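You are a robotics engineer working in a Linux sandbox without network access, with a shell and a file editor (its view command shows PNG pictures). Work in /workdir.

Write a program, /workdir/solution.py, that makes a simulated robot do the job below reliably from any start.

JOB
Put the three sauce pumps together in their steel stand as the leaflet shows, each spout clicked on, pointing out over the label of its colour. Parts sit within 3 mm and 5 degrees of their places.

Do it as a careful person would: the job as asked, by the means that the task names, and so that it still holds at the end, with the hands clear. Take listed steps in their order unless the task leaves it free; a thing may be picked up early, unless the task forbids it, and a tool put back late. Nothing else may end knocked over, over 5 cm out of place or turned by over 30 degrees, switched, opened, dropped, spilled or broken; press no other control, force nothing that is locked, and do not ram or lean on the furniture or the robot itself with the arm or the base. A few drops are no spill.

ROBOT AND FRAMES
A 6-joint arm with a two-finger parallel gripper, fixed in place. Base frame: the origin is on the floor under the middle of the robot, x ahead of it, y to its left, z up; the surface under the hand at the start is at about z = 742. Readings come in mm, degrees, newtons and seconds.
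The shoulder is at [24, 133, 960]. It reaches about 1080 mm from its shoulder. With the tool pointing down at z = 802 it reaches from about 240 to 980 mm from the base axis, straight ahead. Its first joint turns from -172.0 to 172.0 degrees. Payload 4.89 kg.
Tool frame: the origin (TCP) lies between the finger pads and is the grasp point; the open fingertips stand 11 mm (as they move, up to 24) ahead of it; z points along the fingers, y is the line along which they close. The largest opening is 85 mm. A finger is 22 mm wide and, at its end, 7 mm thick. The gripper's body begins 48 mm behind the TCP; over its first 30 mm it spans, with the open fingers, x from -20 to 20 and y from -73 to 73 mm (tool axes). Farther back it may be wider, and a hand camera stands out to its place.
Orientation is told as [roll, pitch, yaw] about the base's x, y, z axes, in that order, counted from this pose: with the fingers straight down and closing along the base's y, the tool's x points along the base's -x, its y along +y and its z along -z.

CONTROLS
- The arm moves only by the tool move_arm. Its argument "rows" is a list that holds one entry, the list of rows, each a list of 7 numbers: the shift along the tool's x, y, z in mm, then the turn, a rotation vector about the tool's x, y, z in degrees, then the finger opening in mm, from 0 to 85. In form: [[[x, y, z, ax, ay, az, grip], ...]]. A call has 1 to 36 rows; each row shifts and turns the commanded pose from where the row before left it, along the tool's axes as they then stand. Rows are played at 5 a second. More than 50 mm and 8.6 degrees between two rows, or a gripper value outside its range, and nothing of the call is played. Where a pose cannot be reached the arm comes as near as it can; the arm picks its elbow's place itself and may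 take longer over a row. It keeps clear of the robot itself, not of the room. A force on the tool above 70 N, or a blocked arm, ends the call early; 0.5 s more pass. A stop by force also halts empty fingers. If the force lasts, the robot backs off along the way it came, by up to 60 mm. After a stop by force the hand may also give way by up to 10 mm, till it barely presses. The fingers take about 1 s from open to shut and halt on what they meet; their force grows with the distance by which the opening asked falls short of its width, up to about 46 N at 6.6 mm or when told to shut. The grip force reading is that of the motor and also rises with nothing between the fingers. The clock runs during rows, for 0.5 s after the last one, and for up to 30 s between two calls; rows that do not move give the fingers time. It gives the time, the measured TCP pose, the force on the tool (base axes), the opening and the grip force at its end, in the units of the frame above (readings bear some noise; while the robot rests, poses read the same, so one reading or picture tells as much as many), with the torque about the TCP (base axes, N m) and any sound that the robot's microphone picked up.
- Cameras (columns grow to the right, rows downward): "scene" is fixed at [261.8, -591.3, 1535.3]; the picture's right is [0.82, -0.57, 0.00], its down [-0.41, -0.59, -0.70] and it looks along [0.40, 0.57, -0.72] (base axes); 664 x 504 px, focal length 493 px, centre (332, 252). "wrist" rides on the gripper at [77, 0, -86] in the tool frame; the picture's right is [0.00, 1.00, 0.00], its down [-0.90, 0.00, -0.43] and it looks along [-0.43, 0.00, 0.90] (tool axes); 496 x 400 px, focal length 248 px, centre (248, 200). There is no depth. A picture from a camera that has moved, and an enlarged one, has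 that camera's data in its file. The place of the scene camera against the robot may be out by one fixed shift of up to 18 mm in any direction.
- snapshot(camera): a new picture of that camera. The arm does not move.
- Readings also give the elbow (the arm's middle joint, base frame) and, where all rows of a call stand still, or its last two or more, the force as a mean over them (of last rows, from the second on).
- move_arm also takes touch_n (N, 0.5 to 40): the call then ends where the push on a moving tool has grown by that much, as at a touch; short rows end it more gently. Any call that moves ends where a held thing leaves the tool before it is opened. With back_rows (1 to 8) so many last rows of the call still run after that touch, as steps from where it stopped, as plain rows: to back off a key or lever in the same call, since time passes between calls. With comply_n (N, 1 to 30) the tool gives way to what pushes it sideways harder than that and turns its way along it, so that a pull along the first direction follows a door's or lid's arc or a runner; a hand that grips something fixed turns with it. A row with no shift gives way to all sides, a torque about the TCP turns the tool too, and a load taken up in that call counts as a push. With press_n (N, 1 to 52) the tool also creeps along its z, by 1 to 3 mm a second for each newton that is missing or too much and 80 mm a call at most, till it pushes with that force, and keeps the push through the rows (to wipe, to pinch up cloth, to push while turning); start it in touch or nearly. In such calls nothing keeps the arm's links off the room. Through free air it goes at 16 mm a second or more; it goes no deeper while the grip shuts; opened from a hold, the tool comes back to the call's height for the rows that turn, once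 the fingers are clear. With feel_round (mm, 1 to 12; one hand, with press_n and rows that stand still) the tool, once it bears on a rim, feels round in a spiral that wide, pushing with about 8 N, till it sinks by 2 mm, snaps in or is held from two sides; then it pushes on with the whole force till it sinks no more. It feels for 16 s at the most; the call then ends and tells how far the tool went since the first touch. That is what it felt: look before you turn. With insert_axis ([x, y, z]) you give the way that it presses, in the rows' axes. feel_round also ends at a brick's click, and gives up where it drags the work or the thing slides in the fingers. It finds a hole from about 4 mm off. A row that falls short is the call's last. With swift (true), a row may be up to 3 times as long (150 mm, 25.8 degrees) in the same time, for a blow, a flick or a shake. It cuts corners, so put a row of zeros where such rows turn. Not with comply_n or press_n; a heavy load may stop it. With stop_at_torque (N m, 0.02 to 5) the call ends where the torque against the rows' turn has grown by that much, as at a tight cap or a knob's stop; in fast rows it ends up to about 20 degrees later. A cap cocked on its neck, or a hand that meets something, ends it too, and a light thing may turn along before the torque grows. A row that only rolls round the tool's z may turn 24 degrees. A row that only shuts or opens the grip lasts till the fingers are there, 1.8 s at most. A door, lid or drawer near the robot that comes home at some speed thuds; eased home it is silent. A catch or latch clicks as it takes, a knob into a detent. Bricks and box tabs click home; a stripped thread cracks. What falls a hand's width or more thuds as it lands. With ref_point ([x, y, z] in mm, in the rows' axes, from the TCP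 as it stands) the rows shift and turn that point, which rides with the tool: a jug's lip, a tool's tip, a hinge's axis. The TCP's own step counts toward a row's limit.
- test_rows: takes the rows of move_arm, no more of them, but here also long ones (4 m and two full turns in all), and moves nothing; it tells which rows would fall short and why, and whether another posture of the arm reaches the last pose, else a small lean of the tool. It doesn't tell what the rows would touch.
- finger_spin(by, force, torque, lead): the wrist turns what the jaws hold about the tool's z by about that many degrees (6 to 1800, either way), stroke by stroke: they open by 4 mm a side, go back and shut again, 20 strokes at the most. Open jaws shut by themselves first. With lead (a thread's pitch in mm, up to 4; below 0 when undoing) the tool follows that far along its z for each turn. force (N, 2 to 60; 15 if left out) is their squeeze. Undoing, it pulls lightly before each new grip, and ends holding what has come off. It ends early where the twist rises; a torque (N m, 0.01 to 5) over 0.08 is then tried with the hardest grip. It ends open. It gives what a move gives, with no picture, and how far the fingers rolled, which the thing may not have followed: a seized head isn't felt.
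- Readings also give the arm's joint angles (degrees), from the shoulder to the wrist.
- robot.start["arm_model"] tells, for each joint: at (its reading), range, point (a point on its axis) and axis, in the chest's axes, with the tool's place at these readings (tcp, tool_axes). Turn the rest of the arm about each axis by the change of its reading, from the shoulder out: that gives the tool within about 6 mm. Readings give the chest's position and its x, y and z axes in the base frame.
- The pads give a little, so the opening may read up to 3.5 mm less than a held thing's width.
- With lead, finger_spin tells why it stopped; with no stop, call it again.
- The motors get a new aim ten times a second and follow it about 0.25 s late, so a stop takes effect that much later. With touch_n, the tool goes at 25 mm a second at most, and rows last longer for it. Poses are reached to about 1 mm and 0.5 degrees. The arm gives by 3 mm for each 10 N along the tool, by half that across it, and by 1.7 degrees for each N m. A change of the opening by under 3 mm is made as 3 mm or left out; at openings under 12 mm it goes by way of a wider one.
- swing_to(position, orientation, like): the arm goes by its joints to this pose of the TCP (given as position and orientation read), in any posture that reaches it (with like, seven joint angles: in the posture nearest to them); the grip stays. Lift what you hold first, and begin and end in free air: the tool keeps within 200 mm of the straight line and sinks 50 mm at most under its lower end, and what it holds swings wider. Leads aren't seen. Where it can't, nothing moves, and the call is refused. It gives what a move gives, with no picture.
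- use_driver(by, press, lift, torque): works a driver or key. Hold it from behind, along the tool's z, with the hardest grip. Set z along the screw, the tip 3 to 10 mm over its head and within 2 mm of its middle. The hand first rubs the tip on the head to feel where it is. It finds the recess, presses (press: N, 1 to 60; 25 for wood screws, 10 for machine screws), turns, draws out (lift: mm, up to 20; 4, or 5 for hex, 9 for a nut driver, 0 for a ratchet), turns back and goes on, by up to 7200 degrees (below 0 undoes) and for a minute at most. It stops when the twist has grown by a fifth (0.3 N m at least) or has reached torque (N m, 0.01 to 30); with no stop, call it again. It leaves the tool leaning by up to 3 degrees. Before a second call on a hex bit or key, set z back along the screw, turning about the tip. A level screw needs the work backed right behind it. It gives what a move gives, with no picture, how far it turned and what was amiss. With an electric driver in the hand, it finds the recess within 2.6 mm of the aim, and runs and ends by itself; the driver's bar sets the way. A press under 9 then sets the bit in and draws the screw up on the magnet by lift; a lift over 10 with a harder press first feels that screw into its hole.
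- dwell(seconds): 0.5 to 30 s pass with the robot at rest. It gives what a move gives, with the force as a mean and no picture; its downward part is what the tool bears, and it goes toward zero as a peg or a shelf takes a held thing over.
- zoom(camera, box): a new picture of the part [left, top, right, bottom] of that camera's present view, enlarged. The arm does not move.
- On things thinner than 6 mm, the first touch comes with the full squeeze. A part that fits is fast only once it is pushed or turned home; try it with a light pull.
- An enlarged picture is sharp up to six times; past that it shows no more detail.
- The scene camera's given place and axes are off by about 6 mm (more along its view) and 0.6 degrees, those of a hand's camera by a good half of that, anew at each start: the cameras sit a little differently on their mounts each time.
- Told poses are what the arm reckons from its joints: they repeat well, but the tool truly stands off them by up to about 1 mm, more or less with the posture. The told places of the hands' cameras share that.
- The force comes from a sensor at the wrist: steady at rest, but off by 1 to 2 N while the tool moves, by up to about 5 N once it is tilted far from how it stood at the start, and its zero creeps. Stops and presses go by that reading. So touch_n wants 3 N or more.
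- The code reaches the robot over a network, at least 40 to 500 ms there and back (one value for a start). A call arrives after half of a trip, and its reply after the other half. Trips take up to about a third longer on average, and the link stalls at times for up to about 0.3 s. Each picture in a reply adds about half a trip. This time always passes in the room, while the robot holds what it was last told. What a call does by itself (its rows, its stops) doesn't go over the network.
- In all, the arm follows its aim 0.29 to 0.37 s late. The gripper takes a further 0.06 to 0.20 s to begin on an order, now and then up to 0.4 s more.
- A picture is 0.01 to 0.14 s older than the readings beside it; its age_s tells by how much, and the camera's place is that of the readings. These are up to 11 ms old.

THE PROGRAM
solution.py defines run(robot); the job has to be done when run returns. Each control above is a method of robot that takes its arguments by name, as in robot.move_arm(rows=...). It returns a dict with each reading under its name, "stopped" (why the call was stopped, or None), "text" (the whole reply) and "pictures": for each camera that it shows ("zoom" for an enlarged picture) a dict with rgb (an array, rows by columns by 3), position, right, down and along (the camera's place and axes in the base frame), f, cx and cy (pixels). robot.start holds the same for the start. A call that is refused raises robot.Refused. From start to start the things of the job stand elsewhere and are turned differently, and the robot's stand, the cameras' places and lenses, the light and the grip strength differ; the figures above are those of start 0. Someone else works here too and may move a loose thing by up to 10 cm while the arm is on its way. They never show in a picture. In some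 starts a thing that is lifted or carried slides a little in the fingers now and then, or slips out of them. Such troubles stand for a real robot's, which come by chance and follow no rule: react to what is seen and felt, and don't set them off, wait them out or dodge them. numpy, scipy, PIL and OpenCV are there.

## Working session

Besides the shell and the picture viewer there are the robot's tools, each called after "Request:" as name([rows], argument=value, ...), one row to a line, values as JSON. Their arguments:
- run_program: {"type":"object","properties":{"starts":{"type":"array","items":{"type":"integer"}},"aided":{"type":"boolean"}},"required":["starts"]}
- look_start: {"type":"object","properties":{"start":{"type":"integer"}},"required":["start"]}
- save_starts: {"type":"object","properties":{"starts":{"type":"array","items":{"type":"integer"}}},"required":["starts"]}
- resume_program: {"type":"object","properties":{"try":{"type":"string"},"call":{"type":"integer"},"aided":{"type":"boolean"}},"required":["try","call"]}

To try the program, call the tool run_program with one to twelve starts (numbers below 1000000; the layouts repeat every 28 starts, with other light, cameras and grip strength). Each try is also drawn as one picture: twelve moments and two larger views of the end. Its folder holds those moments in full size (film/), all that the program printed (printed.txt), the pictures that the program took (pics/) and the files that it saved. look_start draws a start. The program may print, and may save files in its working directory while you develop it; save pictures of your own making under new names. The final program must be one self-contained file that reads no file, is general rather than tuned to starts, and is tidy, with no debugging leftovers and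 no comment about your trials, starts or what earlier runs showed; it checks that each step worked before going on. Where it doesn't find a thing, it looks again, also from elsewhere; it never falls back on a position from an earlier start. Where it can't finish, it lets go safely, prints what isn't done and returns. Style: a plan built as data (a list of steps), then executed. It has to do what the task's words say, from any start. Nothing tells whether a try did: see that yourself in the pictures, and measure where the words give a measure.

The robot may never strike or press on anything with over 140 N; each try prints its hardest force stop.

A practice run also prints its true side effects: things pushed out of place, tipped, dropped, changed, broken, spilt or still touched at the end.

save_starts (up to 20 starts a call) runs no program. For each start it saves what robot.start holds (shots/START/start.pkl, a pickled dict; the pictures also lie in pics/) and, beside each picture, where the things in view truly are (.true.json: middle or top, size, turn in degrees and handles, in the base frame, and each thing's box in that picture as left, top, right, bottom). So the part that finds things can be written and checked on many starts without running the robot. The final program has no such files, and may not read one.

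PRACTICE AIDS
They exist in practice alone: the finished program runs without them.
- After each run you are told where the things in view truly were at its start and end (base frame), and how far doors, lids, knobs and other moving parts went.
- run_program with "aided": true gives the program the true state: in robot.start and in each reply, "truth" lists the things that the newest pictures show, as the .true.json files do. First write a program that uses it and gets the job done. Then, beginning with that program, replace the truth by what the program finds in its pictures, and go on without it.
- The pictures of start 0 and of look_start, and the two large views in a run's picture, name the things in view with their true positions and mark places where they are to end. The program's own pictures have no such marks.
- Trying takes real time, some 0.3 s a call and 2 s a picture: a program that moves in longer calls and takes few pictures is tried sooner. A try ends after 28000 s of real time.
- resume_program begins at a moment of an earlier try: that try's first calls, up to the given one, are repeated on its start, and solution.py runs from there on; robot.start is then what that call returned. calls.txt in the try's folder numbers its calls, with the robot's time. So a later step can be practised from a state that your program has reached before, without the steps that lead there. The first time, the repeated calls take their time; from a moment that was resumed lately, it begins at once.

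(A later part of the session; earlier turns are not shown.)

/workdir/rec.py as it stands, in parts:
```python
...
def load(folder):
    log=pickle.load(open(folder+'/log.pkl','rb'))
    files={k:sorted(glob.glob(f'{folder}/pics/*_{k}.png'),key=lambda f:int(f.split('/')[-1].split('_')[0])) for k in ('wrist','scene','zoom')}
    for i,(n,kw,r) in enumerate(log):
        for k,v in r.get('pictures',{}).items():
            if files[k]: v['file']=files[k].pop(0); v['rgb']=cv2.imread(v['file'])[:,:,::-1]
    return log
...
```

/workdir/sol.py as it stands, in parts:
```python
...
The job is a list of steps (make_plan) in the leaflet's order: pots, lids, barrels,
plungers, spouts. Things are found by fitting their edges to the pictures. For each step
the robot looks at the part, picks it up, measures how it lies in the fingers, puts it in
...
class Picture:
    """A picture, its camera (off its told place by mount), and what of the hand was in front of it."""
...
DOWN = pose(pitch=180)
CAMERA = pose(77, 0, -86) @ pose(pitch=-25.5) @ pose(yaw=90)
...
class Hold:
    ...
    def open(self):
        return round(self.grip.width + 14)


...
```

Request:
run_program(starts=[17,22,23,25,26,27,13,6], aided=true)

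```text
start 17: the program ran to its end; ended at 608 s after 296 calls; force stops 0; side effects: none; picture: runs/021_start17/film.png
truly, at the start (base frame, mm): sauce pump stand middle [472.0, 87.0, 766.0], turned -32.0 degrees; sauce pot middle [694.0, 151.0, 786.0], turned -17.0 degrees; pump lid middle [560.0, 264.0, 755.0], turned -89.0 degrees; pump barrel middle [704.0, 35.0, 796.0], turned 26.0 degrees; pump plunger middle [624.0, -201.0, 798.0], turned -90.0 degrees; sauce pot middle [761.0, 394.0, 786.0], turned 79.0 degrees; pump lid middle [551.0, 369.0, 755.0], turned -100.0 degrees; pump barrel middle [809.0, -270.0, 794.0], turned 69.0 degrees; pump plunger middle [686.0, -201.0, 798.0], turned -90.0 degrees; sauce pot middle [719.0, 530.0, 786.0], turned 60.0 degrees; pump lid middle [538.0, 516.0, 755.0], turned -146.0 degrees; pump barrel middle [578.0, -75.0, 796.0], turned 86.0 degrees; pump plunger middle [748.0, -201.0, 798.0], turned -90.0 degrees; red spout middle [412.0, -139.0, 754.0], turned -71.0 degrees; yellow spout middle [471.0, -230.0, 756.0], turned 73.0 degrees; brown spout middle [503.0, -149.0, 755.0], turned 180.0 degrees
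truly, at the end (base frame, mm): sauce pump stand middle [472.0, 87.0, 766.0], turned -32.0 degrees; sauce pot middle [545.0, 42.0, 794.0], turned -32.0 degrees; pump lid middle [398.0, 132.0, 845.0], turned -31.0 degrees; pump barrel middle [460.0, 69.0, 818.0], turned 22.0 degrees; pump plunger middle [533.0, 24.0, 866.0], turned -78.0 degrees; sauce pot middle [472.0, 87.0, 794.0], turned 148.0 degrees; pump lid middle [471.0, 87.0, 845.0], turned -32.0 degrees; pump barrel middle [387.0, 114.0, 818.0], turned 98.0 degrees; pump plunger middle [386.0, 113.0, 865.0], turned -62.0 degrees; sauce pot middle [399.0, 132.0, 793.0], turned 149.0 degrees; pump lid middle [545.0, 42.0, 846.0], turned -32.0 degrees; pump barrel middle [533.0, 24.0, 819.0], turned 99.0 degrees; pump plunger middle [460.0, 69.0, 866.0], turned -61.0 degrees; red spout middle [374.0, 95.0, 920.0], turned -32.0 degrees; yellow spout middle [448.0, 50.0, 921.0], turned -32.0 degrees; brown spout middle [521.0, 5.0, 922.0], turned -32.0 degrees
SLID barrel 0.88 [ 0.7  0.  -1.4 -0.2 -0.1 -4.5]
All three pumps are together.

pot 0.6/0.0/0.6 z1 a1; lid 1.2/1.0/0.6 z1 a1; bar 0.3/0.9/1.5 z1 a0; plu 1.5/0.9/1.5 z2 a0; spo 1.3/1.0/1.6 z2 a0

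start 22: the program did not end by itself; ended at 46 s after 26 calls; force stops 0; side effects: none; picture: runs/021_start22/film.png
truly, at the start (base frame, mm): sauce pump stand middle [576.0, 69.0, 766.0], turned -166.0 degrees; sauce pot middle [810.0, 141.0, 786.0], turned -48.0 degrees; pump lid middle [565.0, 246.0, 755.0], turned 1.0 degrees; pump barrel middle [659.0, -78.0, 796.0], turned -70.0 degrees; pump plunger middle [698.0, -279.0, 798.0], turned -100.0 degrees; sauce pot middle [848.0, 345.0, 786.0], turned -82.0 degrees; pump lid middle [716.0, 376.0, 755.0], turned 160.0 degrees; pump barrel middle [907.0, -259.0, 794.0], turned -115.0 degrees; pump plunger middle [759.0, -290.0, 798.0], turned -100.0 degrees; sauce pot middle [790.0, 509.0, 785.0], turned -100.0 degrees; pump lid middle [593.0, 485.0, 754.0], turned 179.0 degrees; pump barrel middle [857.0, 29.0, 796.0], turned 99.0 degrees; pump plunger middle [820.0, -300.0, 798.0], turned -100.0 degrees; red spout middle [780.0, -127.0, 755.0], turned -11.0 degrees; yellow spout middle [521.0, -310.0, 754.0], turned -2.0 degrees; brown spout middle [499.0, -160.0, 754.0], turned 49.0 degrees
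truly, at the end (base frame, mm): sauce pump stand middle [576.0, 69.0, 766.0], turned -166.0 degrees; sauce pot middle [810.0, 141.0, 786.0], turned -48.0 degrees; pump lid middle [565.0, 246.0, 755.0], turned 1.0 degrees; pump barrel middle [659.0, -78.0, 796.0], turned -70.0 degrees; pump plunger middle [698.0, -279.0, 798.0], turned -100.0 degrees; sauce pot middle [848.0, 345.0, 786.0], turned -82.0 degrees; pump lid middle [716.0, 376.0, 755.0], turned 160.0 degrees; pump barrel middle [907.0, -259.0, 794.0], turned -115.0 degrees; pump plunger middle [759.0, -290.0, 798.0], turned -100.0 degrees; sauce pot middle [790.0, 509.0, 785.0], turned -100.0 degrees; pump lid middle [593.0, 485.0, 754.0], turned 179.0 degrees; pump barrel middle [857.0, 29.0, 796.0], turned 99.0 degrees; pump plunger middle [820.0, -300.0, 798.0], turned -100.0 degrees; red spout middle [780.0, -127.0, 755.0], turned -11.0 degrees; yellow spout middle [521.0, -310.0, 754.0], turned -2.0 degrees; brown spout middle [499.0, -160.0, 754.0], turned 49.0 degrees

start 23: the program ran to its end; ended at 226 s after 77 calls; force stops 0; side effects: none; picture: runs/021_start23/film.png
truly, at the start (base frame, mm): sauce pump stand middle [607.0, -105.0, 766.0], turned 72.0 degrees; sauce pot middle [718.0, 112.0, 786.0], turned -94.0 degrees; pump lid middle [466.0, 108.0, 755.0], turned -75.0 degrees; pump barrel middle [519.0, -317.0, 796.0], turned 153.0 degrees; pump plunger middle [616.0, -402.0, 798.0], turned -92.0 degrees; sauce pot middle [778.0, 229.0, 786.0], turned -59.0 degrees; pump lid middle [508.0, 208.0, 755.0], turned -77.0 degrees; pump barrel middle [752.0, -92.0, 796.0], turned -141.0 degrees; pump plunger middle [678.0, -404.0, 798.0], turned -92.0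 degrees; sauce pot middle [796.0, 338.0, 786.0], turned -93.0 degrees; pump lid middle [452.0, 365.0, 754.0], turned -59.0 degrees; pump barrel middle [393.0, -185.0, 794.0], turned -13.0 degrees; pump plunger middle [739.0, -407.0, 798.0], turned -92.0 degrees; red spout middle [538.0, -399.0, 755.0], turned -176.0 degrees; yellow spout middle [371.0, -366.0, 754.0], turned -48.0 degrees; brown spout middle [422.0, -8.0, 754.0], turned -26.0 degrees
truly, at the end (base frame, mm): sauce pump stand middle [607.0, -105.0, 766.0], turned 72.0 degrees; sauce pot middle [580.0, -186.0, 794.0], turned -108.0 degrees; pump lid middle [466.0, 108.0, 755.0], turned -75.0 degrees; pump barrel middle [519.0, -317.0, 796.0], turned 153.0 degrees; pump plunger middle [616.0, -402.0, 798.0], turned -92.0 degrees; sauce pot middle [606.0, -104.0, 794.0], turned -108.0 degrees; pump lid middle [508.0, 208.0, 755.0], turned -77.0 degrees; pump barrel middle [752.0, -92.0, 796.0], turned -141.0 degrees; pump plunger middle [678.0, -404.0, 798.0], turned -92.0 degrees; sauce pot middle [802.0, 398.0, 767.0], turned -87.0 degrees; pump lid middle [452.0, 365.0, 754.0], turned -59.0 degrees; pump barrel middle [393.0, -185.0, 794.0], turned -13.0 degrees; pump plunger middle [739.0, -407.0, 798.0], turned -92.0 degrees; red spout middle [538.0, -399.0, 755.0], turned -176.0 degrees; yellow spout middle [371.0, -366.0, 754.0], turned -48.0 degrees; brown spout middle [422.0, -8.0, 754.0], turned -26.0 degrees
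Trouble (fit the pot of pump 3): the pot slipped out of the fingers.
SEARCH pot [802. 400. 768.] 0.67 [802. 399. 768.] 87 0.7 False
Trouble (fit the pot of pump 3): there is no way to grip the pot.
Trouble (fit the pot of pump 3): there is no way to grip the pot.
Trouble (fit the pot of pump 3): there is no way to grip the pot.
Trouble (fit the pot of pump 3): there is no way to grip the pot.
Trouble (fit the pot of pump 3): there is no way to grip the pot.
Not done: fit the pot of pump 3; fit the lid of pump 1; fit the lid of pump 2; fit the lid of pump 3; fit the barrel of pump 1; fit the barrel of pump 2; fit th

pot 1.0/1.4 z0 a0

start 25: the program ran to its end; ended at 781 s after 323 calls; force stops 0; side effects: none; picture: runs/021_start25/film.png
truly, at the start (base frame, mm): sauce pump stand middle [673.0, -89.0, 766.0], turned -92.0 degrees; sauce pot middle [713.0, 381.0, 786.0], turned -65.0 degrees; pump lid middle [418.0, -10.0, 753.0], turned -43.0 degrees; pump barrel middle [809.0, -34.0, 796.0], turned 60.0 degrees; pump plunger middle [700.0, -393.0, 798.0], turned -92.0 degrees; sauce pot middle [741.0, 104.0, 786.0], turned -94.0 degrees; pump lid middle [565.0, 165.0, 755.0], turned -83.0 degrees; pump barrel middle [501.0, -258.0, 794.0], turned 89.0 degrees; pump plunger middle [762.0, -396.0, 798.0], turned -92.0 degrees; sauce pot middle [890.0, 257.0, 786.0], turned -84.0 degrees; pump lid middle [565.0, 297.0, 755.0], turned 71.0 degrees; pump barrel middle [836.0, -201.0, 796.0], turned 23.0 degrees; pump plunger middle [824.0, -398.0, 798.0], turned -92.0 degrees; red spout middle [525.0, -333.0, 754.0], turned 99.0 degrees; yellow spout middle [417.0, -311.0, 754.0], turned 102.0 degrees; brown spout middle [549.0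, -80.0, 755.0], turned -14.0 degrees
truly, at the end (base frame, mm): sauce pump stand middle [673.0, -89.0, 766.0], turned -92.0 degrees; sauce pot middle [673.0, -89.0, 794.0], turned -92.0 degrees; pump lid middle [673.0, -89.0, 846.0], turned -92.0 degrees; pump barrel middle [650.0, -88.0, 819.0], turned 60.0 degrees; pump plunger middle [651.0, -88.0, 866.0], turned -77.0 degrees; sauce pot middle [670.0, -174.0, 794.0], turned -92.0 degrees; pump lid middle [676.0, -2.0, 846.0], turned -92.0 degrees; pump barrel middle [654.0, -2.0, 819.0], turned 116.0 degrees; pump plunger middle [647.0, -174.0, 866.0], turned -76.0 degrees; sauce pot middle [677.0, -3.0, 794.0], turned -92.0 degrees; pump lid middle [669.0, -175.0, 846.0], turned -92.0 degrees; pump barrel middle [647.0, -174.0, 819.0], turned 20.0 degrees; pump plunger middle [653.0, -2.0, 866.0], turned -77.0 degrees; red spout middle [631.0, -1.0, 922.0], turned -92.0 degrees; yellow spout middle [628.0, -87.0, 922.0], turned -92.0 degrees; brown spout middle [625.0, -173.0, 922.0], turned -92.0 degrees
SLID pot 0.71 [-0.8 -0.2 12.5 -0.2 -0.2 -0.1]
SLID barrel 0.83 [-0.6 -0.3  0.8 -0.1  0.4  9.5]
SLID brown spout 0.74 [-1.1  0.3  0.9  0.6 -2.9 -1.3]
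NOT SITTING red spout 0.75 [ 1.4  1.7 -1.4] [-0.3  0.5  0.4]
All three pumps are together.

pot 1.0/0.0/1.0 z0 a0; lid 1.0/0.0/1.0 z0 a0; bar 0.3/0.8/0.9 z0 a0; plu 0.8/0.3/0.9 z1 a0; spo 0.5/0.5/0.5 z0 a0

start 26: the program ran to its end; ended at 576 s after 271 calls; force stops 0; side effects: none; picture: runs/021_start26/film.png
truly, at the start (base frame, mm): sauce pump stand middle [619.0, 20.0, 766.0], turned -87.0 degrees; sauce pot middle [779.0, 177.0, 786.0], turned 178.0 degrees; pump lid middle [467.0, 153.0, 754.0], turned -114.0 degrees; pump barrel middle [483.0, -35.0, 794.0], turned 111.0 degrees; pump plunger middle [651.0, -292.0, 798.0], turned -96.0 degrees; sauce pot middle [859.0, 307.0, 786.0], turned -77.0 degrees; pump lid middle [622.0, 312.0, 755.0], turned -103.0 degrees; pump barrel middle [797.0, -99.0, 796.0], turned -119.0 degrees; pump plunger middle [712.0, -298.0, 798.0], turned -96.0 degrees; sauce pot middle [731.0, 487.0, 786.0], turned 167.0 degrees; pump lid middle [543.0, 455.0, 755.0], turned 158.0 degrees; pump barrel middle [742.0, 68.0, 796.0], turned -137.0 degrees; pump plunger middle [774.0, -305.0, 798.0], turned -96.0 degrees; red spout middle [449.0, -250.0, 754.0], turned 88.0 degrees; yellow spout middle [388.0, -360.0, 754.0], turned -110.0 degrees; brown spout middle [520.0, -177.0, 755.0], turned -121.0 degrees
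truly, at the end (base frame, mm): sauce pump stand middle [619.0, 20.0, 766.0], turned -87.0 degrees; sauce pot middle [623.0, -65.0, 794.0], turned 93.0 degrees; pump lid middle [614.0, 107.0, 846.0], turned -87.0 degrees; pump barrel middle [600.0, -66.0, 819.0], turned 101.0 degrees; pump plunger middle [596.0, 19.0, 866.0], turned -72.0 degrees; sauce pot middle [614.0, 106.0, 794.0], turned -87.0 degrees; pump lid middle [618.0, 20.0, 846.0], turned -87.0 degrees; pump barrel middle [596.0, 19.0, 819.0], turned -116.0 degrees; pump plunger middle [600.0, -66.0, 866.0], turned -86.0 degrees; sauce pot middle [619.0, 21.0, 794.0], turned 93.0 degrees; pump lid middle [623.0, -65.0, 846.0], turned -87.0 degrees; pump barrel middle [591.0, 105.0, 819.0], turned -130.0 degrees; pump plunger middle [591.0, 105.0, 867.0], turned -57.0 degrees; red spout middle [569.0, 104.0, 922.0], turned -87.0 degrees; yellow spout middle [574.0, 18.0, 922.0], turned -87.0 degrees; brown spout middle [578.0, -67.0, 922.0], turned -87.0 degrees
All three pumps are together.

pot 0.5/1.0/1.1 z0 a0; lid 1.1/1.0/1.1 z0 a0; bar 1.3/0.8/1.8 z0 a0; plu 1.3/0.8/1.8 z1 a0; spo 0.8/0.4/1.5 z0 a0

start 27: the program ran to its end; ended at 575 s after 285 calls; force stops 0; side effects: none; picture: runs/021_start27/film.png
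truly, at the start (base frame, mm): sauce pump stand middle [576.0, -15.0, 766.0], turned -96.0 degrees; sauce pot middle [721.0, 150.0, 786.0], turned -25.0 degrees; pump lid middle [582.0, 202.0, 755.0], turned -94.0 degrees; pump barrel middle [741.0, 3.0, 796.0], turned 178.0 degrees; pump plunger middle [614.0, -312.0, 798.0], turned -77.0 degrees; sauce pot middle [677.0, 298.0, 786.0], turned 86.0 degrees; pump lid middle [631.0, 400.0, 755.0], turned 79.0 degrees; pump barrel middle [733.0, -103.0, 796.0], turned 177.0 degrees; pump plunger middle [675.0, -298.0, 798.0], turned -77.0 degrees; sauce pot middle [867.0, 377.0, 785.0], turned 100.0 degrees; pump lid middle [475.0, 327.0, 755.0], turned 93.0 degrees; pump barrel middle [752.0, -161.0, 796.0], turned -179.0 degrees; pump plunger middle [735.0, -284.0, 798.0], turned -77.0 degrees; red spout middle [403.0, -217.0, 754.0], turned -105.0 degrees; yellow spout middle [443.0, -303.0, 755.0], turned -108.0 degrees; brown spout middle [425.0, -23.0, 754.0], turned -95.0 degrees
truly, at the end (base frame, mm): sauce pump stand middle [576.0, -15.0, 766.0], turned -96.0 degrees; sauce pot middle [576.0, -15.0, 794.0], turned -96.0 degrees; pump lid middle [584.0, 71.0, 846.0], turned -96.0 degrees; pump barrel middle [561.0, 73.0, 819.0], turned -173.0 degrees; pump plunger middle [545.0, -98.0, 866.0], turned -53.0 degrees; sauce pot middle [584.0, 71.0, 794.0], turned 84.0 degrees; pump lid middle [575.0, -15.0, 846.0], turned -96.0 degrees; pump barrel middle [544.0, -98.0, 819.0], turned 171.0 degrees; pump plunger middle [554.0, -13.0, 866.0], turned -66.0 degrees; sauce pot middle [567.0, -100.0, 794.0], turned 84.0 degrees; pump lid middle [566.0, -100.0, 846.0], turned -96.0 degrees; pump barrel middle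 [554.0, -12.0, 819.0], turned -170.0 degrees; pump plunger middle [562.0, 73.0, 866.0], turned -65.0 degrees; red spout middle [540.0, 76.0, 922.0], turned -96.0 degrees; yellow spout middle [532.0, -11.0, 922.0], turned -94.0 degrees; brown spout middle [522.0, -95.0, 922.0], turned -96.0 degrees
MOVED pot 0.11
SLID barrel 0.8 [ 0.4  0.1 -1.3 -0.2 -0.   9.3]
SLID brown spout 0.72 [ 0.2 -0.6  0.3  0.5 -4.8  6. ]
All three pumps are together.

pot 1.1/0.0/0.6 z0 a0; lid 1.1/1.0/1.2 z0 a0; bar 1.9/0.7/1.0 z0 a0; plu 0.9/0.3/0.3 z1 a0; spo 0.8/0.9/1.0 z0 a2

start 13: the program ran to its end; ended at 234 s after 78 calls; force stops 0; side effects: none; picture: runs/021_start13/film.png
truly, at the start (base frame, mm): sauce pump stand middle [441.0, -86.0, 766.0], turned -176.0 degrees; sauce pot middle [693.0, -63.0, 786.0], turned 172.0 degrees; pump lid middle [570.0, 127.0, 755.0], turned 110.0 degrees; pump barrel middle [650.0, -213.0, 796.0], turned -149.0 degrees; pump plunger middle [598.0, -401.0, 798.0], turned -89.0 degrees; sauce pot middle [744.0, 229.0, 786.0], turned -119.0 degrees; pump lid middle [358.0, 127.0, 753.0], turned 75.0 degrees; pump barrel middle [568.0, -253.0, 796.0], turned -74.0 degrees; pump plunger middle [660.0, -399.0, 798.0], turned -89.0 degrees; sauce pot middle [729.0, 349.0, 786.0], turned 114.0 degrees; pump lid middle [421.0, 251.0, 754.0], turned -107.0 degrees; pump barrel middle [621.0, 7.0, 796.0], turned 174.0 degrees; pump plunger middle [722.0, -398.0, 798.0], turned -89.0 degrees; red spout middle [509.0, -348.0, 755.0], turned -97.0 degrees; yellow spout middle [468.0, -415.0, 755.0], turned -91.0 degrees; brown spout middle [492.0, -227.0, 755.0], turned -30.0 degrees
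truly, at the end (base frame, mm): sauce pump stand middle [441.0, -86.0, 766.0], turned -176.0 degrees; sauce pot middle [355.0, -91.0, 793.0], turned -176.0 degrees; pump lid middle [570.0, 127.0, 755.0], turned 110.0 degrees; pump barrel middle [650.0, -213.0, 796.0], turned -149.0 degrees; pump plunger middle [598.0, -401.0, 798.0], turned -89.0 degrees; sauce pot middle [526.0, -79.0, 794.0], turned -176.0 degrees; pump lid middle [358.0, 127.0, 753.0], turned 75.0 degrees; pump barrel middle [568.0, -253.0, 796.0], turned -74.0 degrees; pump plunger middle [660.0, -399.0, 798.0], turned -89.0 degrees; sauce pot middle [694.0, 443.0, 767.0], turned 113.0 degrees; pump lid middle [421.0, 251.0, 754.0], turned -107.0 degrees; pump barrel middle [621.0, 7.0, 796.0], turned 174.0 degrees; pump plunger middle [722.0, -398.0, 798.0], turned -89.0 degrees; red spout middle [509.0, -348.0, 755.0], turned -97.0 degrees; yellow spout middle [468.0, -415.0, 755.0], turned -91.0 degrees; brown spout middle [492.0, -227.0, 755.0], turned -30.0 degrees
Trouble (fit the pot of pump 2): the pot slipped out of the fingers.
SEARCH pot [694. 443. 768.] 0.61 [693. 443. 767.] 87 0.64 False
Trouble (fit the pot of pump 2): there is no way to grip the pot.
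Trouble (fit the pot of pump 2): there is no way to grip the pot.
Trouble (fit the pot of pump 2): there is no way to grip the pot.
Trouble (fit the pot of pump 2): there is no way to grip the pot.
Trouble (fit the pot of pump 2): there is no way to grip the pot.
Not done: fit the pot of pump 2; fit the lid of pump 1; fit the lid of pump 2; fit the lid of pump 3; fit the barrel of pump 1; fit the barrel of pump 2; fit th

pot 1.3/1.0 z1 a0

start 6: the program ran to its end; ended at 913 s after 361 calls; force stops 0; side effects: none; picture: runs/021_start6/film.png
truly, at the start (base frame, mm): sauce pump stand middle [539.0, 32.0, 766.0], turned 157.0 degrees; sauce pot middle [744.0, 199.0, 786.0], turned -173.0 degrees; pump lid middle [582.0, 234.0, 755.0], turned -114.0 degrees; pump barrel middle [847.0, 143.0, 796.0], turned 10.0 degrees; pump plunger middle [684.0, -267.0, 798.0], turned -85.0 degrees; sauce pot middle [906.0, 342.0, 786.0], turned -78.0 degrees; pump lid middle [756.0, 351.0, 755.0], turned -87.0 degrees; pump barrel middle [954.0, -202.0, 794.0], turned -8.0 degrees; pump plunger middle [745.0, -261.0, 798.0], turned -85.0 degrees; sauce pot middle [741.0, 473.0, 786.0], turned -157.0 degrees; pump lid middle [624.0, 422.0, 755.0], turned -3.0 degrees; pump barrel middle [738.0, -109.0, 796.0], turned 170.0 degrees; pump plunger middle [807.0, -255.0, 798.0], turned -85.0 degrees; red spout middle [482.0, -194.0, 754.0], turned 21.0 degrees; yellow spout middle [574.0, -159.0, 755.0], turned -58.0 degrees; brown spout middle [750.0, 45.0, 755.0], turned -154.0 degrees
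truly, at the end (base frame, mm): sauce pump stand middle [539.0, 32.0, 766.0], turned 157.0 degrees; sauce pot middle [539.0, 32.0, 794.0], turned 157.0 degrees; pump lid middle [538.0, 32.0, 845.0], turned 157.0 degrees; pump barrel middle [626.0, 19.0, 819.0], turned 1.0 degrees; pump plunger middle [468.0, 86.0, 865.0], turned -52.0 degrees; sauce pot middle [460.0, 66.0, 793.0], turned -23.0 degrees; pump lid middle [618.0, -1.0, 846.0], turned 157.0 degrees; pump barrel middle [469.0, 86.0, 818.0], turned -62.0 degrees; pump plunger middle [547.0, 53.0, 866.0], turned -67.0 degrees; sauce pot middle [619.0, -1.0, 794.0], turned 157.0 degrees; pump lid middle [460.0, 66.0, 845.0], turned 157.0 degrees; pump barrel middle [548.0, 52.0, 818.0], turned 176.0 degrees; pump plunger middle [627.0, 19.0, 866.0], turned -68.0 degrees; red spout middle [635.0, 40.0, 922.0], turned 157.0 degrees; yellow spout middle [556.0, 73.0, 921.0], turned 157.0 degrees; brown spout middle [477.0, 107.0, 920.0], turned 157.0 degrees
SLID pot 0.79 [-0.2 -1.1 -5.1 -0.1 -0.7  0.1]
Trouble (fit the lid of pump 2): the lid slipped out of the fingers.
SEARCH lid [563. 222. 755.] 0.81 [563. 222. 755.] 0 0.78 False
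SLID barrel 0.79 [-0.1 -0.   0.5 -1.2  0.  -5.8]
SEARCH red spout [ 539. -235.  754.] 0.48 [ 541. -235.  755.] 0 0.74 False
Trouble (fit the spout of pump 1): the red spout slipped out of the fingers.
SEARCH red spout [436. -64. 753.] 0.8 [437. -65. 755.] 0 0.77 False
All three pumps are together.

pot 1.0/0.0/0.4 z1 a0; lid 0.7/1.0/0.4 z1 a0; bar 1.0/0.5/0.6 z1 a0; plu 0.2/0.9/0.4 z2 a0; spo 0.9/0.6/0.3 z2 a0
```

```bash
cd /workdir && ls -la runs/021_start22; cat runs/021_start22/printed.txt | tail; tail -3 runs/021_start22/calls.txt | cut -c1-200; ls -la --time-style=full-iso runs/021_start22/pics | tail -3; ls -la --time-style=full-iso runs/021_start23/pics | head -5; ls -la --time-style=full-iso runs/021_start17/pics | sed -n '4,5p;$p'; free -m
```

```text
total 1104
drwxr-xr-x  4 agent agent    4096 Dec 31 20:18 .
drwxr-xr-x 50 agent agent    4096 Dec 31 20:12 ..
-rw-r--r--  1 agent agent     478 Jan  1  1970 calls.txt
drwxr-xr-x  2 agent agent    4096 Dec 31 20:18 film
-rw-r--r--  1 agent agent 1103130 Jan  1  1970 film.png
drwxr-xr-x  2 agent agent    4096 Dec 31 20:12 pics
-rw-r--r--  1 agent agent       0 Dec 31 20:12 printed.txt
-rw-r--r--  1 agent agent     624 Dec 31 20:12 solution.py
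24 41.5 s snapshot
25 45.8 s move_arm
26 45.8 s snapshot
-rw-r--r-- 1 agent agent 275104 1970-01-01 00:00:00.000000000 +0000 030_wrist.png
-rw-r--r-- 1 agent agent    192 1970-01-01 00:00:00.000000000 +0000 032_wrist.json
-rw-r--r-- 1 agent agent 258930 1970-01-01 00:00:00.000000000 +0000 032_wrist.png
total 8768
drwxr-xr-x 2 agent agent   4096 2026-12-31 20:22:19.343510590 +0000 .
drwxr-xr-x 4 agent agent   4096 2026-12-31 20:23:01.285700923 +0000 ..
-rw-r--r-- 1 agent agent    197 1970-01-01 00:00:00.000000000 +0000 000_scene.json
-rw-r--r-- 1 agent agent 553459 1970-01-01 00:00:00.000000000 +0000 000_scene.png
-rw-r--r-- 1 agent agent    196 1970-01-01 00:00:00.000000000 +0000 000_scene.json
-rw-r--r-- 1 agent agent 437383 1970-01-01 00:00:00.000000000 +0000 000_scene.png
-rw-r--r-- 1 agent agent 255479 1970-01-01 00:00:00.000000000 +0000 335_wrist.png
               total        used        free      shared  buff/cache   available
Mem:            3984         345        3637          13         222        3639
Swap:              0           0           0
```

```bash
cd /workdir && cat runs/021_start22/pics/032_wrist.json; ls runs/021_start22/pics | grep png | tr '\n' ' '; cat > t15.py <<'E'
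import sys,glob,json,time,resource,cv2,numpy as np,sol
from sol import *
run=sys.argv[1]
def data(f):
    d=json.load(open(f[:-4]+'.json')); d['rgb']=cv2.imread(f)[:,:,::-1]; return d
files=sorted(glob.glob(run+'/pics/*.png'))
wr=[data(f) for f in files if 'wrist' in f]; sc=[data(f) for f in files if 'scene' in f]
class Stop(Exception): pass
class Fake:
    Refused=ZeroDivisionError
    def __init__(s): s.k=0; s.t=time.process_time(); s.start=s.reply(); s.start['pictures']={'wrist':wr[0]}
    def reply(s):
        dt=time.process_time()-s.t
        if dt>1.5: print('gap %.1f s'%dt, 'rss',resource.getrusage(0).ru_maxrss//1024)
        s.t=time.process_time()
        if s.k>=len(wr): raise Stop
        T=Picture(wr[s.k]).T@inv(CAMERA); y,p,r=Rotation.from_matrix((T@inv(DOWN))[:3,:3]).as_euler('ZYX',degrees=True)
        return dict(position=T[:3,3],orientation=[r,p,y],opening=85.,ft_force=[0,0,0],stopped=None,text='')
    def move_arm(s,**k): s.k+=1; return s.reply()
    def snapshot(s,camera): return dict(s.reply(),pictures={camera:wr[s.k] if camera=='wrist' else sc[-1]})
wr=wr[:13]
try: sol.run(Fake())
except Stop: pass
E
timeout 500 python t15.py runs/021_start22
```

```text
{"position": [519.5, 59.7, 1049.0], "right": [-0.2386, 0.9711, 0.002], "down": [0.9502, 0.233, 0.207], "along": [0.2005, 0.0513, -0.9784], "f": 247.5, "cx": 248.0, "cy": 200.0, "age_s": 0.027}000_scene.png 000_wrist.png 001_scene.png 003_wrist.png 006_wrist.png 008_wrist.png 010_wrist.png 013_wrist.png 015_wrist.png 017_wrist.png 020_wrist.png 023_wrist.png 027_wrist.png 030_wrist.png 032_wrist.png gap 2.7 s rss 232
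```

```bash
cd /workdir && cat runs/021_start22/calls.txt | tr '\n' ';'; sed -i 's/^wr=wr\[:13\]/wr=wr[:13]+wr[-1:]/' t15.py; time timeout 500 python t15.py runs/021_start22
```

```text
1 0.1 s snapshot;2 4.2 s move_arm;3 4.2 s snapshot;4 6.5 s move_arm;5 6.5 s snapshot;6 8.8 s move_arm;7 8.8 s snapshot;8 11.1 s move_arm;9 11.2 s snapshot;10 13.4 s move_arm;11 13.4 s snapshot;12 15.7 s move_arm;13 15.8 s snapshot;14 18.2 s move_arm;15 18.2 s snapshot;16 20.5 s move_arm;17 20.6 s snapshot;18 27.7 s move_arm;19 27.8 s snapshot;20 35.8 s move_arm;21 37.1 s move_arm;22 37.2 s snapshot;23 41.5 s move_arm;24 41.5 s snapshot;25 45.8 s move_arm;26 45.8 s snapshot;gap 2.6 s rss 233
   stand 0.62 0.78 4 [-2.5  1.5 -0.1  0.4 -0.4  0. ]
   parts [('stand', 0.62), ('drainer', 0.65), ('pot', 0.62), ('pot', 0.57), ('pot', 0.55), ('lid', 0.71), ('lid', 0.7), ('lid', 0.63), ('barrel', 0.71), ('barrel', 0.61), ('barrel', 0.47), ('plunger', 0.47), ('plunger', 0.42), ('plunger', 0.42), ('red spout', 0.62), ('brown spout', 0.63), ('yellow spout', 0.65)]
gap 40.3 s rss 556
real	0m43.863s
user	0m45.247s
sys	0m0.772s
```

```bash
cd /workdir && ls && wc -l src/*.py && cat build.sh && cat wrap.py && cat inject.py
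```

```text
__pycache__
build.sh
crop.py
dev.py
ed.py
flt.sh
hook.py
hook2.py
hook3.py
inject.py
judge.py
lg.py
mont.py
o1.py
o2.py
opt.py
pics
rec.py
rp.py
runs
shots
sol.py
solution.py
src
start0
t1.py
t10.py
t11.py
t12.py
t13.py
t14.py
t15.py
t2.py
t3.py
t4.py
t5.py
t6.py
t7.py
t8.py
t9.py
tmp
tune.py
vis.py
wrap.py
yawlog.py
   74 src/a_head.py
  323 src/b_shapes.py
  293 src/c_vision.py
  200 src/d_arm.py
  251 src/e_bench.py
  153 src/f_grips.py
  343 src/g_work.py
   56 src/h_plan.py
 1693 total
cd /workdir; cat src/[a-z]_*.py > sol.py
import sys; sys.path.insert(0,'/workdir')
import sol, io, contextlib, traceback, json, os
import numpy as np
from rec import Recorder
import judge, inject
def run(robot):
    rec=robot=Recorder(robot); out=io.StringIO()
    robot=inject.wrap(robot)
    try:
        with contextlib.redirect_stdout(out): sol.run(robot)
    except Exception: out.write('CRASH '+traceback.format_exc()[-700:])
    finally:
        rec.save(); open('out.txt','w').write(out.getvalue())
        print('\n'.join(l[:160] for l in out.getvalue().split('\n') if not l.startswith('  ') and not l.startswith('['))[-700:]); print(judge.brief(rec.log))
def wrap(robot): return robot
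```

```bash
cd /workdir && cat src/a_head.py src/b_shapes.py
```

```text
"""Put three sauce pumps together in their steel stand.

The job is a list of steps (make_plan) in the leaflet's order: pots, lids, barrels,
plungers, spouts. Things are found by fitting their edges to the pictures. For each step
the robot looks at the part, picks it up, measures how it lies in the fingers, puts it in
under force guard, and looks whether it sits. Units are mm, degrees and newtons.
"""
import itertools
from dataclasses import dataclass, field
from functools import lru_cache
from typing import Callable

import cv2
import numpy as np
from numpy.linalg import inv, norm
from scipy.spatial.transform import Rotation


class Trouble(Exception):
    """Something went wrong that another attempt may put right."""


# ---------------------------------------------------------------- poses

UP = np.array([0.0, 0.0, 1.0])


def pose(x=0.0, y=0.0, z=0.0, roll=0.0, pitch=0.0, yaw=0.0):
    a = np.radians([roll, pitch, yaw])
    (cr, cp, cy), (sr, sp, sy) = np.cos(a), np.sin(a)
    return np.array([[cy * cp, cy * sp * sr - sy * cr, cy * sp * cr + sy * sr, x],
                     [sy * cp, sy * sp * sr + cy * cr, sy * sp * cr - cy * sr, y],
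                     [-sp, cp * sr, cp * cr, z],
                     [0.0, 0.0, 0.0, 1.0]])


def twist(v):
    """The pose given by a shift and a rotation vector."""
    T = pose(*v[:3])
    T[:3, :3] = Rotation.from_rotvec(v[3:], degrees=True).as_matrix()
    return T


def untwist(T):
    return np.r_[T[:3, 3], Rotation.from_matrix(T[:3, :3]).as_rotvec(degrees=True)]


def apply(T, points):
    return np.asarray(points, float) @ T[:3, :3].T + T[:3, 3]


def nudged(T, frame, v):
    """T after a twist that is given in a frame."""
    return frame @ twist(v) @ inv(frame) @ T


def raised(T, dz):
    return pose(z=dz) @ T


def heading(v):
    return np.degrees(np.arctan2(v[1], v[0]))


def tilt(T):
    return np.degrees(np.arccos(np.clip(T[2, 2], -1, 1)))


def wrap(angle, period=360.0):
    return (angle + period / 2) % period - period / 2


def unit(v):
    return v / (norm(v, axis=-1, keepdims=True) + 1e-12)


# ---------------------------------------------------------------- shapes

def outline(hx, hy, radius):
    """The corners of a rounded rectangle, anticlockwise."""
    arc = np.radians(np.linspace(0, 90, 9 if radius == hx else 5 if radius else 1))
    points = []
    for k, (sx, sy) in enumerate([(1, 1), (-1, 1), (-1, -1), (1, -1)]):
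        a = (arc[:-1] if radius == hx == hy else arc) + k * np.pi / 2
        points.append(np.c_[sx * (hx - radius) + radius * np.cos(a),
                            sy * (hy - radius) + radius * np.sin(a)])
    return np.vstack(points)


def edge(a, b, face1, face2, sharp, spacing):
    """Samples of an edge: point, direction, its two faces' normals, whether it is sharp."""
    n = max(1, round(norm(b - a) / spacing))
    points = a + (b - a) * ((np.arange(n) + 0.5) / n)[:, None]
    return np.c_[points, np.tile(np.r_[unit(b - a), face1, face2, sharp], (n, 1))]


class Solid:
    """A convex prism or frustum on a rounded rectangle. Blunt rims show only as outline."""

    def __init__(self, hx, hy, radius, z0, z1, inset=(0, 0), at=pose(), blunt=(False, False),
                 shows=True):
        rings = []
        for z, d in zip((z0, z1), inset):
            ring = outline(hx - d, hy - d, radius - d if radius else 0)
            rings.append(apply(at, np.c_[ring, np.full(len(ring), z)]))
        self.low, self.high = rings
        self.axis, self.blunt, self.shows = at[:3, 2], blunt, shows
        self.sides = unit(np.cross(np.roll(self.low, -1, 0) - self.low, self.high - self.low))
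        self.normals = np.vstack([self.sides, -self.axis, self.axis])
        self.offsets = (self.normals * np.vstack([self.low, self.low[0], self.high[0]])).sum(1)
        self.corners = np.vstack(rings)

    def edges(self, spacing):
        rows = []
        for i, side in enumerate(self.sides):
            j, before = (i + 1) % len(self.sides), self.sides[i - 1]
            rows += [edge(self.low[i], self.low[j], side, -self.axis, not self.blunt[0], spacing),
                     edge(self.high[i], self.high[j], side, self.axis, not self.blunt[1], spacing),
                     edge(self.low[i], self.high[i], side, before, side @ before < 0.5, spacing)]
        return np.vstack(rows)

    def gap(self, points):
        return (points @ self.normals.T - self.offsets).max(1)

    def hides(self, points, eye):
        start = points @ self.normals.T - self.offsets + 0.4
        rate = (eye - points) @ self.normals.T
        crossing = -start / np.where(abs(rate) < 1e-9, 1e-9, rate)
        enter = np.where(rate < -1e-9, crossing, 0).max(1)
        leave = np.where(rate >= -1e-9, crossing, 1).min(1)
        return np.maximum(enter, 0) < np.minimum(leave, 1)


def disc(radius, z0, z1, **options):
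    return Solid(radius, radius, radius, z0, z1, **options)


def box(x0, x1, y0, y1, z0, z1, at=pose(), **options):
    middle = pose((x0 + x1) / 2, (y0 + y1) / 2)
    return Solid((x1 - x0) / 2, (y1 - y0) / 2, 0, z0, z1, at=at @ middle, **options)


def mouth(hx, hy, radius, z, x=0.0, y=0.0):
    """The rim of an opening in an upward face."""
    ring = outline(hx, hy, radius) + [x, y]
    return np.c_[ring, np.full(len(ring), z)]


class Shape:
    """Convex solids, and the edges by which they are recognised."""

    def __init__(self, solids, mouths=(), spacing=3.0, mesh=6.0):
        self.solids = solids
        rows = [np.zeros((0, 13))] + [s.edges(spacing) for s in solids if s.shows]
        rows += [edge(a, b, UP, UP, True, spacing)
                 for ring in mouths for a, b in zip(ring, np.roll(ring, -1, 0))]
        self.edges = np.vstack(rows)
        self.corners = np.vstack([s.corners for s in solids])
        hull = np.vstack([self.corners] + [s.edges(mesh)[:, :3] for s in solids])
        self.hull = hull[np.unique(np.round(hull / 4), axis=0, return_index=True)[1]]
        self.low, self.high = self.corners.min(0), self.corners.max(0)
        self.centre = (self.low + self.high) / 2
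        self.radius = norm(self.corners - self.centre, axis=1).max()

    def gap(self, points):
        return np.min([s.gap(points) for s in self.solids], axis=0)

    def nearest(self, points, limit):
        near = points[((points > self.low - limit) & (points < self.high + limit)).all(1)]
        return min(limit, self.gap(near).min()) if len(near) else limit

    def hides(self, points, eye):
        hidden = np.zeros(len(points), bool)
        for solid in self.solids:
            if solid.shows:
                hidden |= solid.hides(points, eye)
        return hidden

    def seen_from(self, eye):
        """Points and directions of the edges that show to an eye in the shape's frame."""
        e = self.edges
        sight = eye - e[:, :3]
        front1, front2 = (sight * e[:, 6:9]).sum(1) > 0, (sight * e[:, 9:12]).sum(1) > 0
        e = e[np.where(e[:, 12] > 0, front1 | front2, front1 != front2)]
        e = e[~self.hides(e[:, :3], eye)]
        return e[:, :3], e[:, 3:6]


@dataclass(eq=False)
class Rest:
    """A way a thing can lie on the table, and the heights of the edges that it then shows.

    cost tells against setting it down so; usual rests are those of a bench that is laid out.
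    """
    levels: tuple
    attitude: np.ndarray = field(default_factory=pose)
    period: float = 360.0
    cost: float = 0.0
    usual: bool = False


@dataclass(eq=False)
class Grip:
    """A place where the pads can hold a part.

    From the pose at, the hand is turned about z and leans about the line on which it closes.
    The fingertips reach by depth past that place, but stay above the height floor.
    seats tells whether a part that is held so can be put into its seat.
    """
    width: float
    at: np.ndarray
    turns: tuple
    leans: tuple
    cost: float = 0.0
    floor: float = -np.inf
    depth: float = 7.0
    seats: bool = True


@dataclass(eq=False)
class Kind:
    """A kind of thing. Its frame has z up when it is upright; period is its symmetry.

    paint lists points that show its colour; walls stand for its shape where a finger may reach in.
    seat is its pose on what bears it, entry how deep it goes in, push the force that may take.
    """
    name: str
    shape: Shape
    period: float
    rests: tuple = ()
    paint: tuple = ()
    grips: tuple = ()
    walls: Shape = None
    squeeze: float = 85.0
    seat: np.ndarray = None
    entry: float = 0.0
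    push: float = 0.0

    def resting(self, rest, yaw, x=0.0, y=0.0):
        """The pose in which it rests so on the plane z = 0, with its middle over x, y."""
        T = pose(yaw=yaw) @ rest.attitude
        middle = apply(T, self.shape.centre)
        return pose(x - middle[0], y - middle[1], -apply(T, self.shape.corners)[:, 2].min()) @ T


def both_ways(*angles):
    return tuple(side * angle for angle in angles for side in (1, -1))


BAYS = (-86.1, 0.0, 86.1)
COLLAR_OFFSET = 22.2
DRAFT = 2.35
SIDES = (1, -1)
ALL_ROUND = tuple(range(0, 360, 15))
LEANS = (0, *both_ways(12, 24, 34, 45))
ACROSS = both_ways(60, 75, 90, 105, 120)

MAT = Kind("mat", Shape([Solid(165, 390, 15, -1, 0)], spacing=12, mesh=100), 180)

STAND = Kind("stand", Shape([box(-135, 135, -65.8, 65.8, 0, 50)],
                            [mouth(29, 55, 0, 50, x) for x in BAYS], spacing=6), 180,
             (Rest((50,), period=180, usual=True),))

DRAINER = Kind("drainer", Shape([box(-58, 58, -89, 89, 0, 30)],
                                [mouth(13, 13, 13, 30, -31, y) for y in (-62, 0, 62)], spacing=6), 360,
               (Rest((30,), usual=True),))

POT = Kind(
    "pot", Shape([Solid(29, 54.8, 7.2, 0, 90, inset=(3.7, 0))], [mouth(26.4, 52.3, 5.5, 90)]), 180,
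    rests=(Rest((90,), period=180, usual=True), Rest((106,), pose(roll=90 - DRAFT)),
           Rest((54,), pose(pitch=90 - DRAFT), cost=500), Rest((90,), pose(roll=180), 180, 500)),
    grips=(Grip(58, pose(z=71), (90,), LEANS),
           *(Grip(58, pose(y=25 * side, z=71), (90,), (*LEANS, *both_ways(56)), 15) for side in SIDES),
           *(Grip(54, pose(y=28 * side, z=22), (90,), both_ways(90, 120, 135, 150, 175), seats=False)
             for side in SIDES),
           Grip(2.5, pose(0, 53, 79, roll=-DRAFT), (0, 180), LEANS[:7], 60),
           Grip(2.5, pose(27.3, 0, 79, pitch=DRAFT), (90, 270), LEANS[:7], 60),
           *(Grip(2.5, pose(x * side, 53, 83, roll=-DRAFT), (turn,), (lean * side * way,), 60)
             for x, lean in ((0, 34), (3, 45)) for side in SIDES for turn, way in ((0, 1), (180, -1)))),
    walls=Shape([box(x0, x1, y0, y1, 0, 90, pose(yaw=yaw)) for yaw in (0, 180)
                 for x0, x1, y0, y1 in ((24.5, 29, -55, 55), (-29, 29, 51.5, 55))], mesh=3),
    squeeze=4.5, seat=pose(z=8), entry=42)

LID = Kind(
    "lid", Shape([Solid(25.2, 51, 5, 0, 6.8, at=pose(y=COLLAR_OFFSET)),
                  Solid(28.9, 54.8, 7.6, 6.8, 10.9, at=pose(y=COLLAR_OFFSET)),
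                  disc(19, 10.9, 27)], [mouth(14.5, 14.5, 14.5, 27)]), 360,
    rests=(Rest((11, 27), usual=True),),
    paint=tuple(itertools.product((-20, 0, 20), (32, 50, 66), (9,))),
    grips=(Grip(38, pose(z=20), (90, 270), LEANS, floor=13.5),
           Grip(38, pose(z=20), ALL_ROUND, LEANS, 12, floor=13.5)),
    seat=pose(y=-COLLAR_OFFSET, z=83), entry=7)

BARREL = Kind(
    "barrel", Shape([disc(12.5, 0, 4, inset=(3.2, 0), blunt=(False, True)),
                     disc(12.5, 4, 94.7, blunt=(True, False)), disc(18.1, 94.7, 109)],
                    [mouth(11.4, 11.4, 11.4, 109), mouth(9.5, 9.5, 9.5, 107)]), 0,
    rests=(Rest((109,), period=0, cost=300, usual=True), Rest((15,), pose(pitch=86.5), usual=True),
           Rest((14, 109), pose(pitch=180), 0, 500)),
    grips=(Grip(36, pose(z=102), (0,), (*LEANS, *both_ways(54)), floor=96.7),
           Grip(25, pose(z=60), (0,), ACROSS, seats=False),
           Grip(25, pose(z=25), (0,), both_ways(120, 135, 150), seats=False)),
    seat=pose(z=-67.7), entry=95)

PLUNGER = Kind(
    "plunger", Shape([disc(9, 0, 3, inset=(2, 0), blunt=(False, True)),
                      disc(9, 3, 60, blunt=(True, False)), disc(13, 60, 72),
                      disc(7.5, 72, 91, shows=False), disc(9, 91, 94), disc(5, 94, 104.4),
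                      disc(5, 104.4, 106, inset=(0, 1.4))]), 0,
    rests=(Rest((74, 96), period=0, cost=300, usual=True), Rest((12,), pose(pitch=86))),
    grips=(Grip(26, pose(z=67), (0,), LEANS, floor=62.5),
           Grip(26, pose(z=69), (0,), both_ways(34, 45, 54), 20, floor=61.5, depth=3.5),
           Grip(26, pose(z=66), (0,), ACROSS, depth=5, seats=False),
           Grip(18, pose(z=40), (0,), ACROSS, 10, depth=4, seats=False)),
    seat=pose(z=49), entry=60, push=50)

SPOUT = Kind(
    "spout", Shape([disc(16, 0, 24.6, blunt=(False, True)),
                    disc(16, 24.6, 26.8, inset=(0, 1.3), blunt=(True, True)),
                    disc(14.7, 26.8, 28.5, inset=(0, 6), blunt=(True, True)),
                    disc(4.3, 14, 48, at=pose(z=19.7, roll=90), blunt=(True, True)),
                    disc(4.3, 0, 15, at=pose(y=-48, z=19.7, roll=140), blunt=(True, False))], spacing=2.0), 360,
    rests=(Rest((22,), usual=True), *(Rest((8, 16), pose(pitch=90 * side) @ pose(yaw=11.6 * side)) for side in SIDES),
           Rest((8, 28), pose(roll=174), cost=500)),
    paint=((0, 0, 22), (8, 0, 20), (-8, 0, 20), (0, 8, 20), (0, -8, 20), (0, -30, 20), (0, -42, 20)),
    grips=(Grip(32, pose(z=12), (90,), LEANS, floor=5),
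           Grip(32, pose(z=12), (55, 72, 108, 125), LEANS, 8, floor=5),
           Grip(32, pose(z=12), (235, 252, 270, 288, 305), LEANS, 15, floor=5),
           Grip(8.6, pose(y=-36, z=19), (90, 270), LEANS, floor=5, seats=False),
           Grip(32, pose(z=12), (90, 270), both_ways(156, 175), seats=False),
           Grip(28, pose(z=14, roll=90), (0, 180), ACROSS, seats=False),
           *(Grip(32, pose(x * side, 0, z), (turn,), (-lean * side * way,), 40, seats=lean < 90)
             for x, z, lean in ((6.7, 3, 45), (7.5, 2, 54), (3.5, 5.5, 124), (3.5, 5.5, 135), (3, 5.5, 146))
             for side in SIDES for turn, way in ((0, 1), (180, -1)))),
    seat=pose(z=93.7), entry=12.3, push=50)

# The leaflet's order: each kind sits on the one before it.
STACK = (POT, LID, BARREL, PLUNGER, SPOUT)
HUES = {"red": 0.0, "brown": 21.0, "yellow": 46.0}

LEAFLET = Kind("leaflet", Shape([box(0, 2, -210, 210, 0, 304, at=pose(pitch=30.3)),
                                 box(0, 160, -210, 210, 0, 6, shows=False),
                                 box(95, 160, -210, 210, 0, 160, shows=False)], spacing=12, mesh=15), 360)

# The walls and the neighbouring work place, in the mat's frame (x away from the robot).
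ROOM = Shape([box(368, 500, -1200, 700, -50, 1200), box(-440, 500, 548, 700, -50, 1200),
              box(-150, 150, -1200, -400, 0, 20), box(-150, 170, -1200, -640, 0, 80),
              box(0, 200, -1200, -530, 0, 304, at=pose(165, pitch=30.3))], spacing=500, mesh=25)
BENCH_LOW, BENCH_HIGH = np.array([-420.0, -520.0]), np.array([350.0, 530.0])
TABLE_Z = 741.0


@dataclass(eq=False)
class Thing:
    """A thing and its last known pose.

    It is lost while it isn't known to be there, and askew where it doesn't rest flat on anything.
    """
    kind: Kind
    T: np.ndarray = None
    score: float = 0.0
    colour: str = ""
    lost: bool = True
    askew: bool = False
    clicked: bool = False

    @property
    def name(self):
        return f"{self.colour} {self.kind.name}".strip()

    @property
    def centre(self):
        return apply(self.T, self.kind.shape.centre)

    @property
    def body(self):
        return self.kind.shape, self.T


def fingertip(opening):
    """How far the fingertips stand ahead of the TCP."""
    return np.interp(opening, [0, 26, 38, 50, 58, 70, 85], [24, 24.5, 23.9, 22, 20.3, 17, 11])


@lru_cache(maxsize=None)
def hand_shape(opening):
    half, tip = opening / 2, fingertip(opening)
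    solids = [box(-20, 20, -43, 43, -112, -49), disc(40, -215, -110, shows=False),
              box(38, 98, -16, 16, -125, -84, shows=False),
              box(-56, -32, -16, 16, -123, -82, shows=False)]
    for side in (pose(), pose(yaw=180)):
        knuckle = max(half + 34, 60)
        solids += [box(-11, 11, half, half + 7, tip - 38, tip, side),
                   box(-8, 8, half + 6, half + 14, tip - 38, tip - 6, side),
                   box(-16, 16, half - 1, half + 34, tip - 56, tip - 38, side),
                   box(-20, 20, max(half - 22, 7), knuckle, tip - 110, tip - 56, side)]
    return Shape(solids, spacing=50, mesh=8)
```

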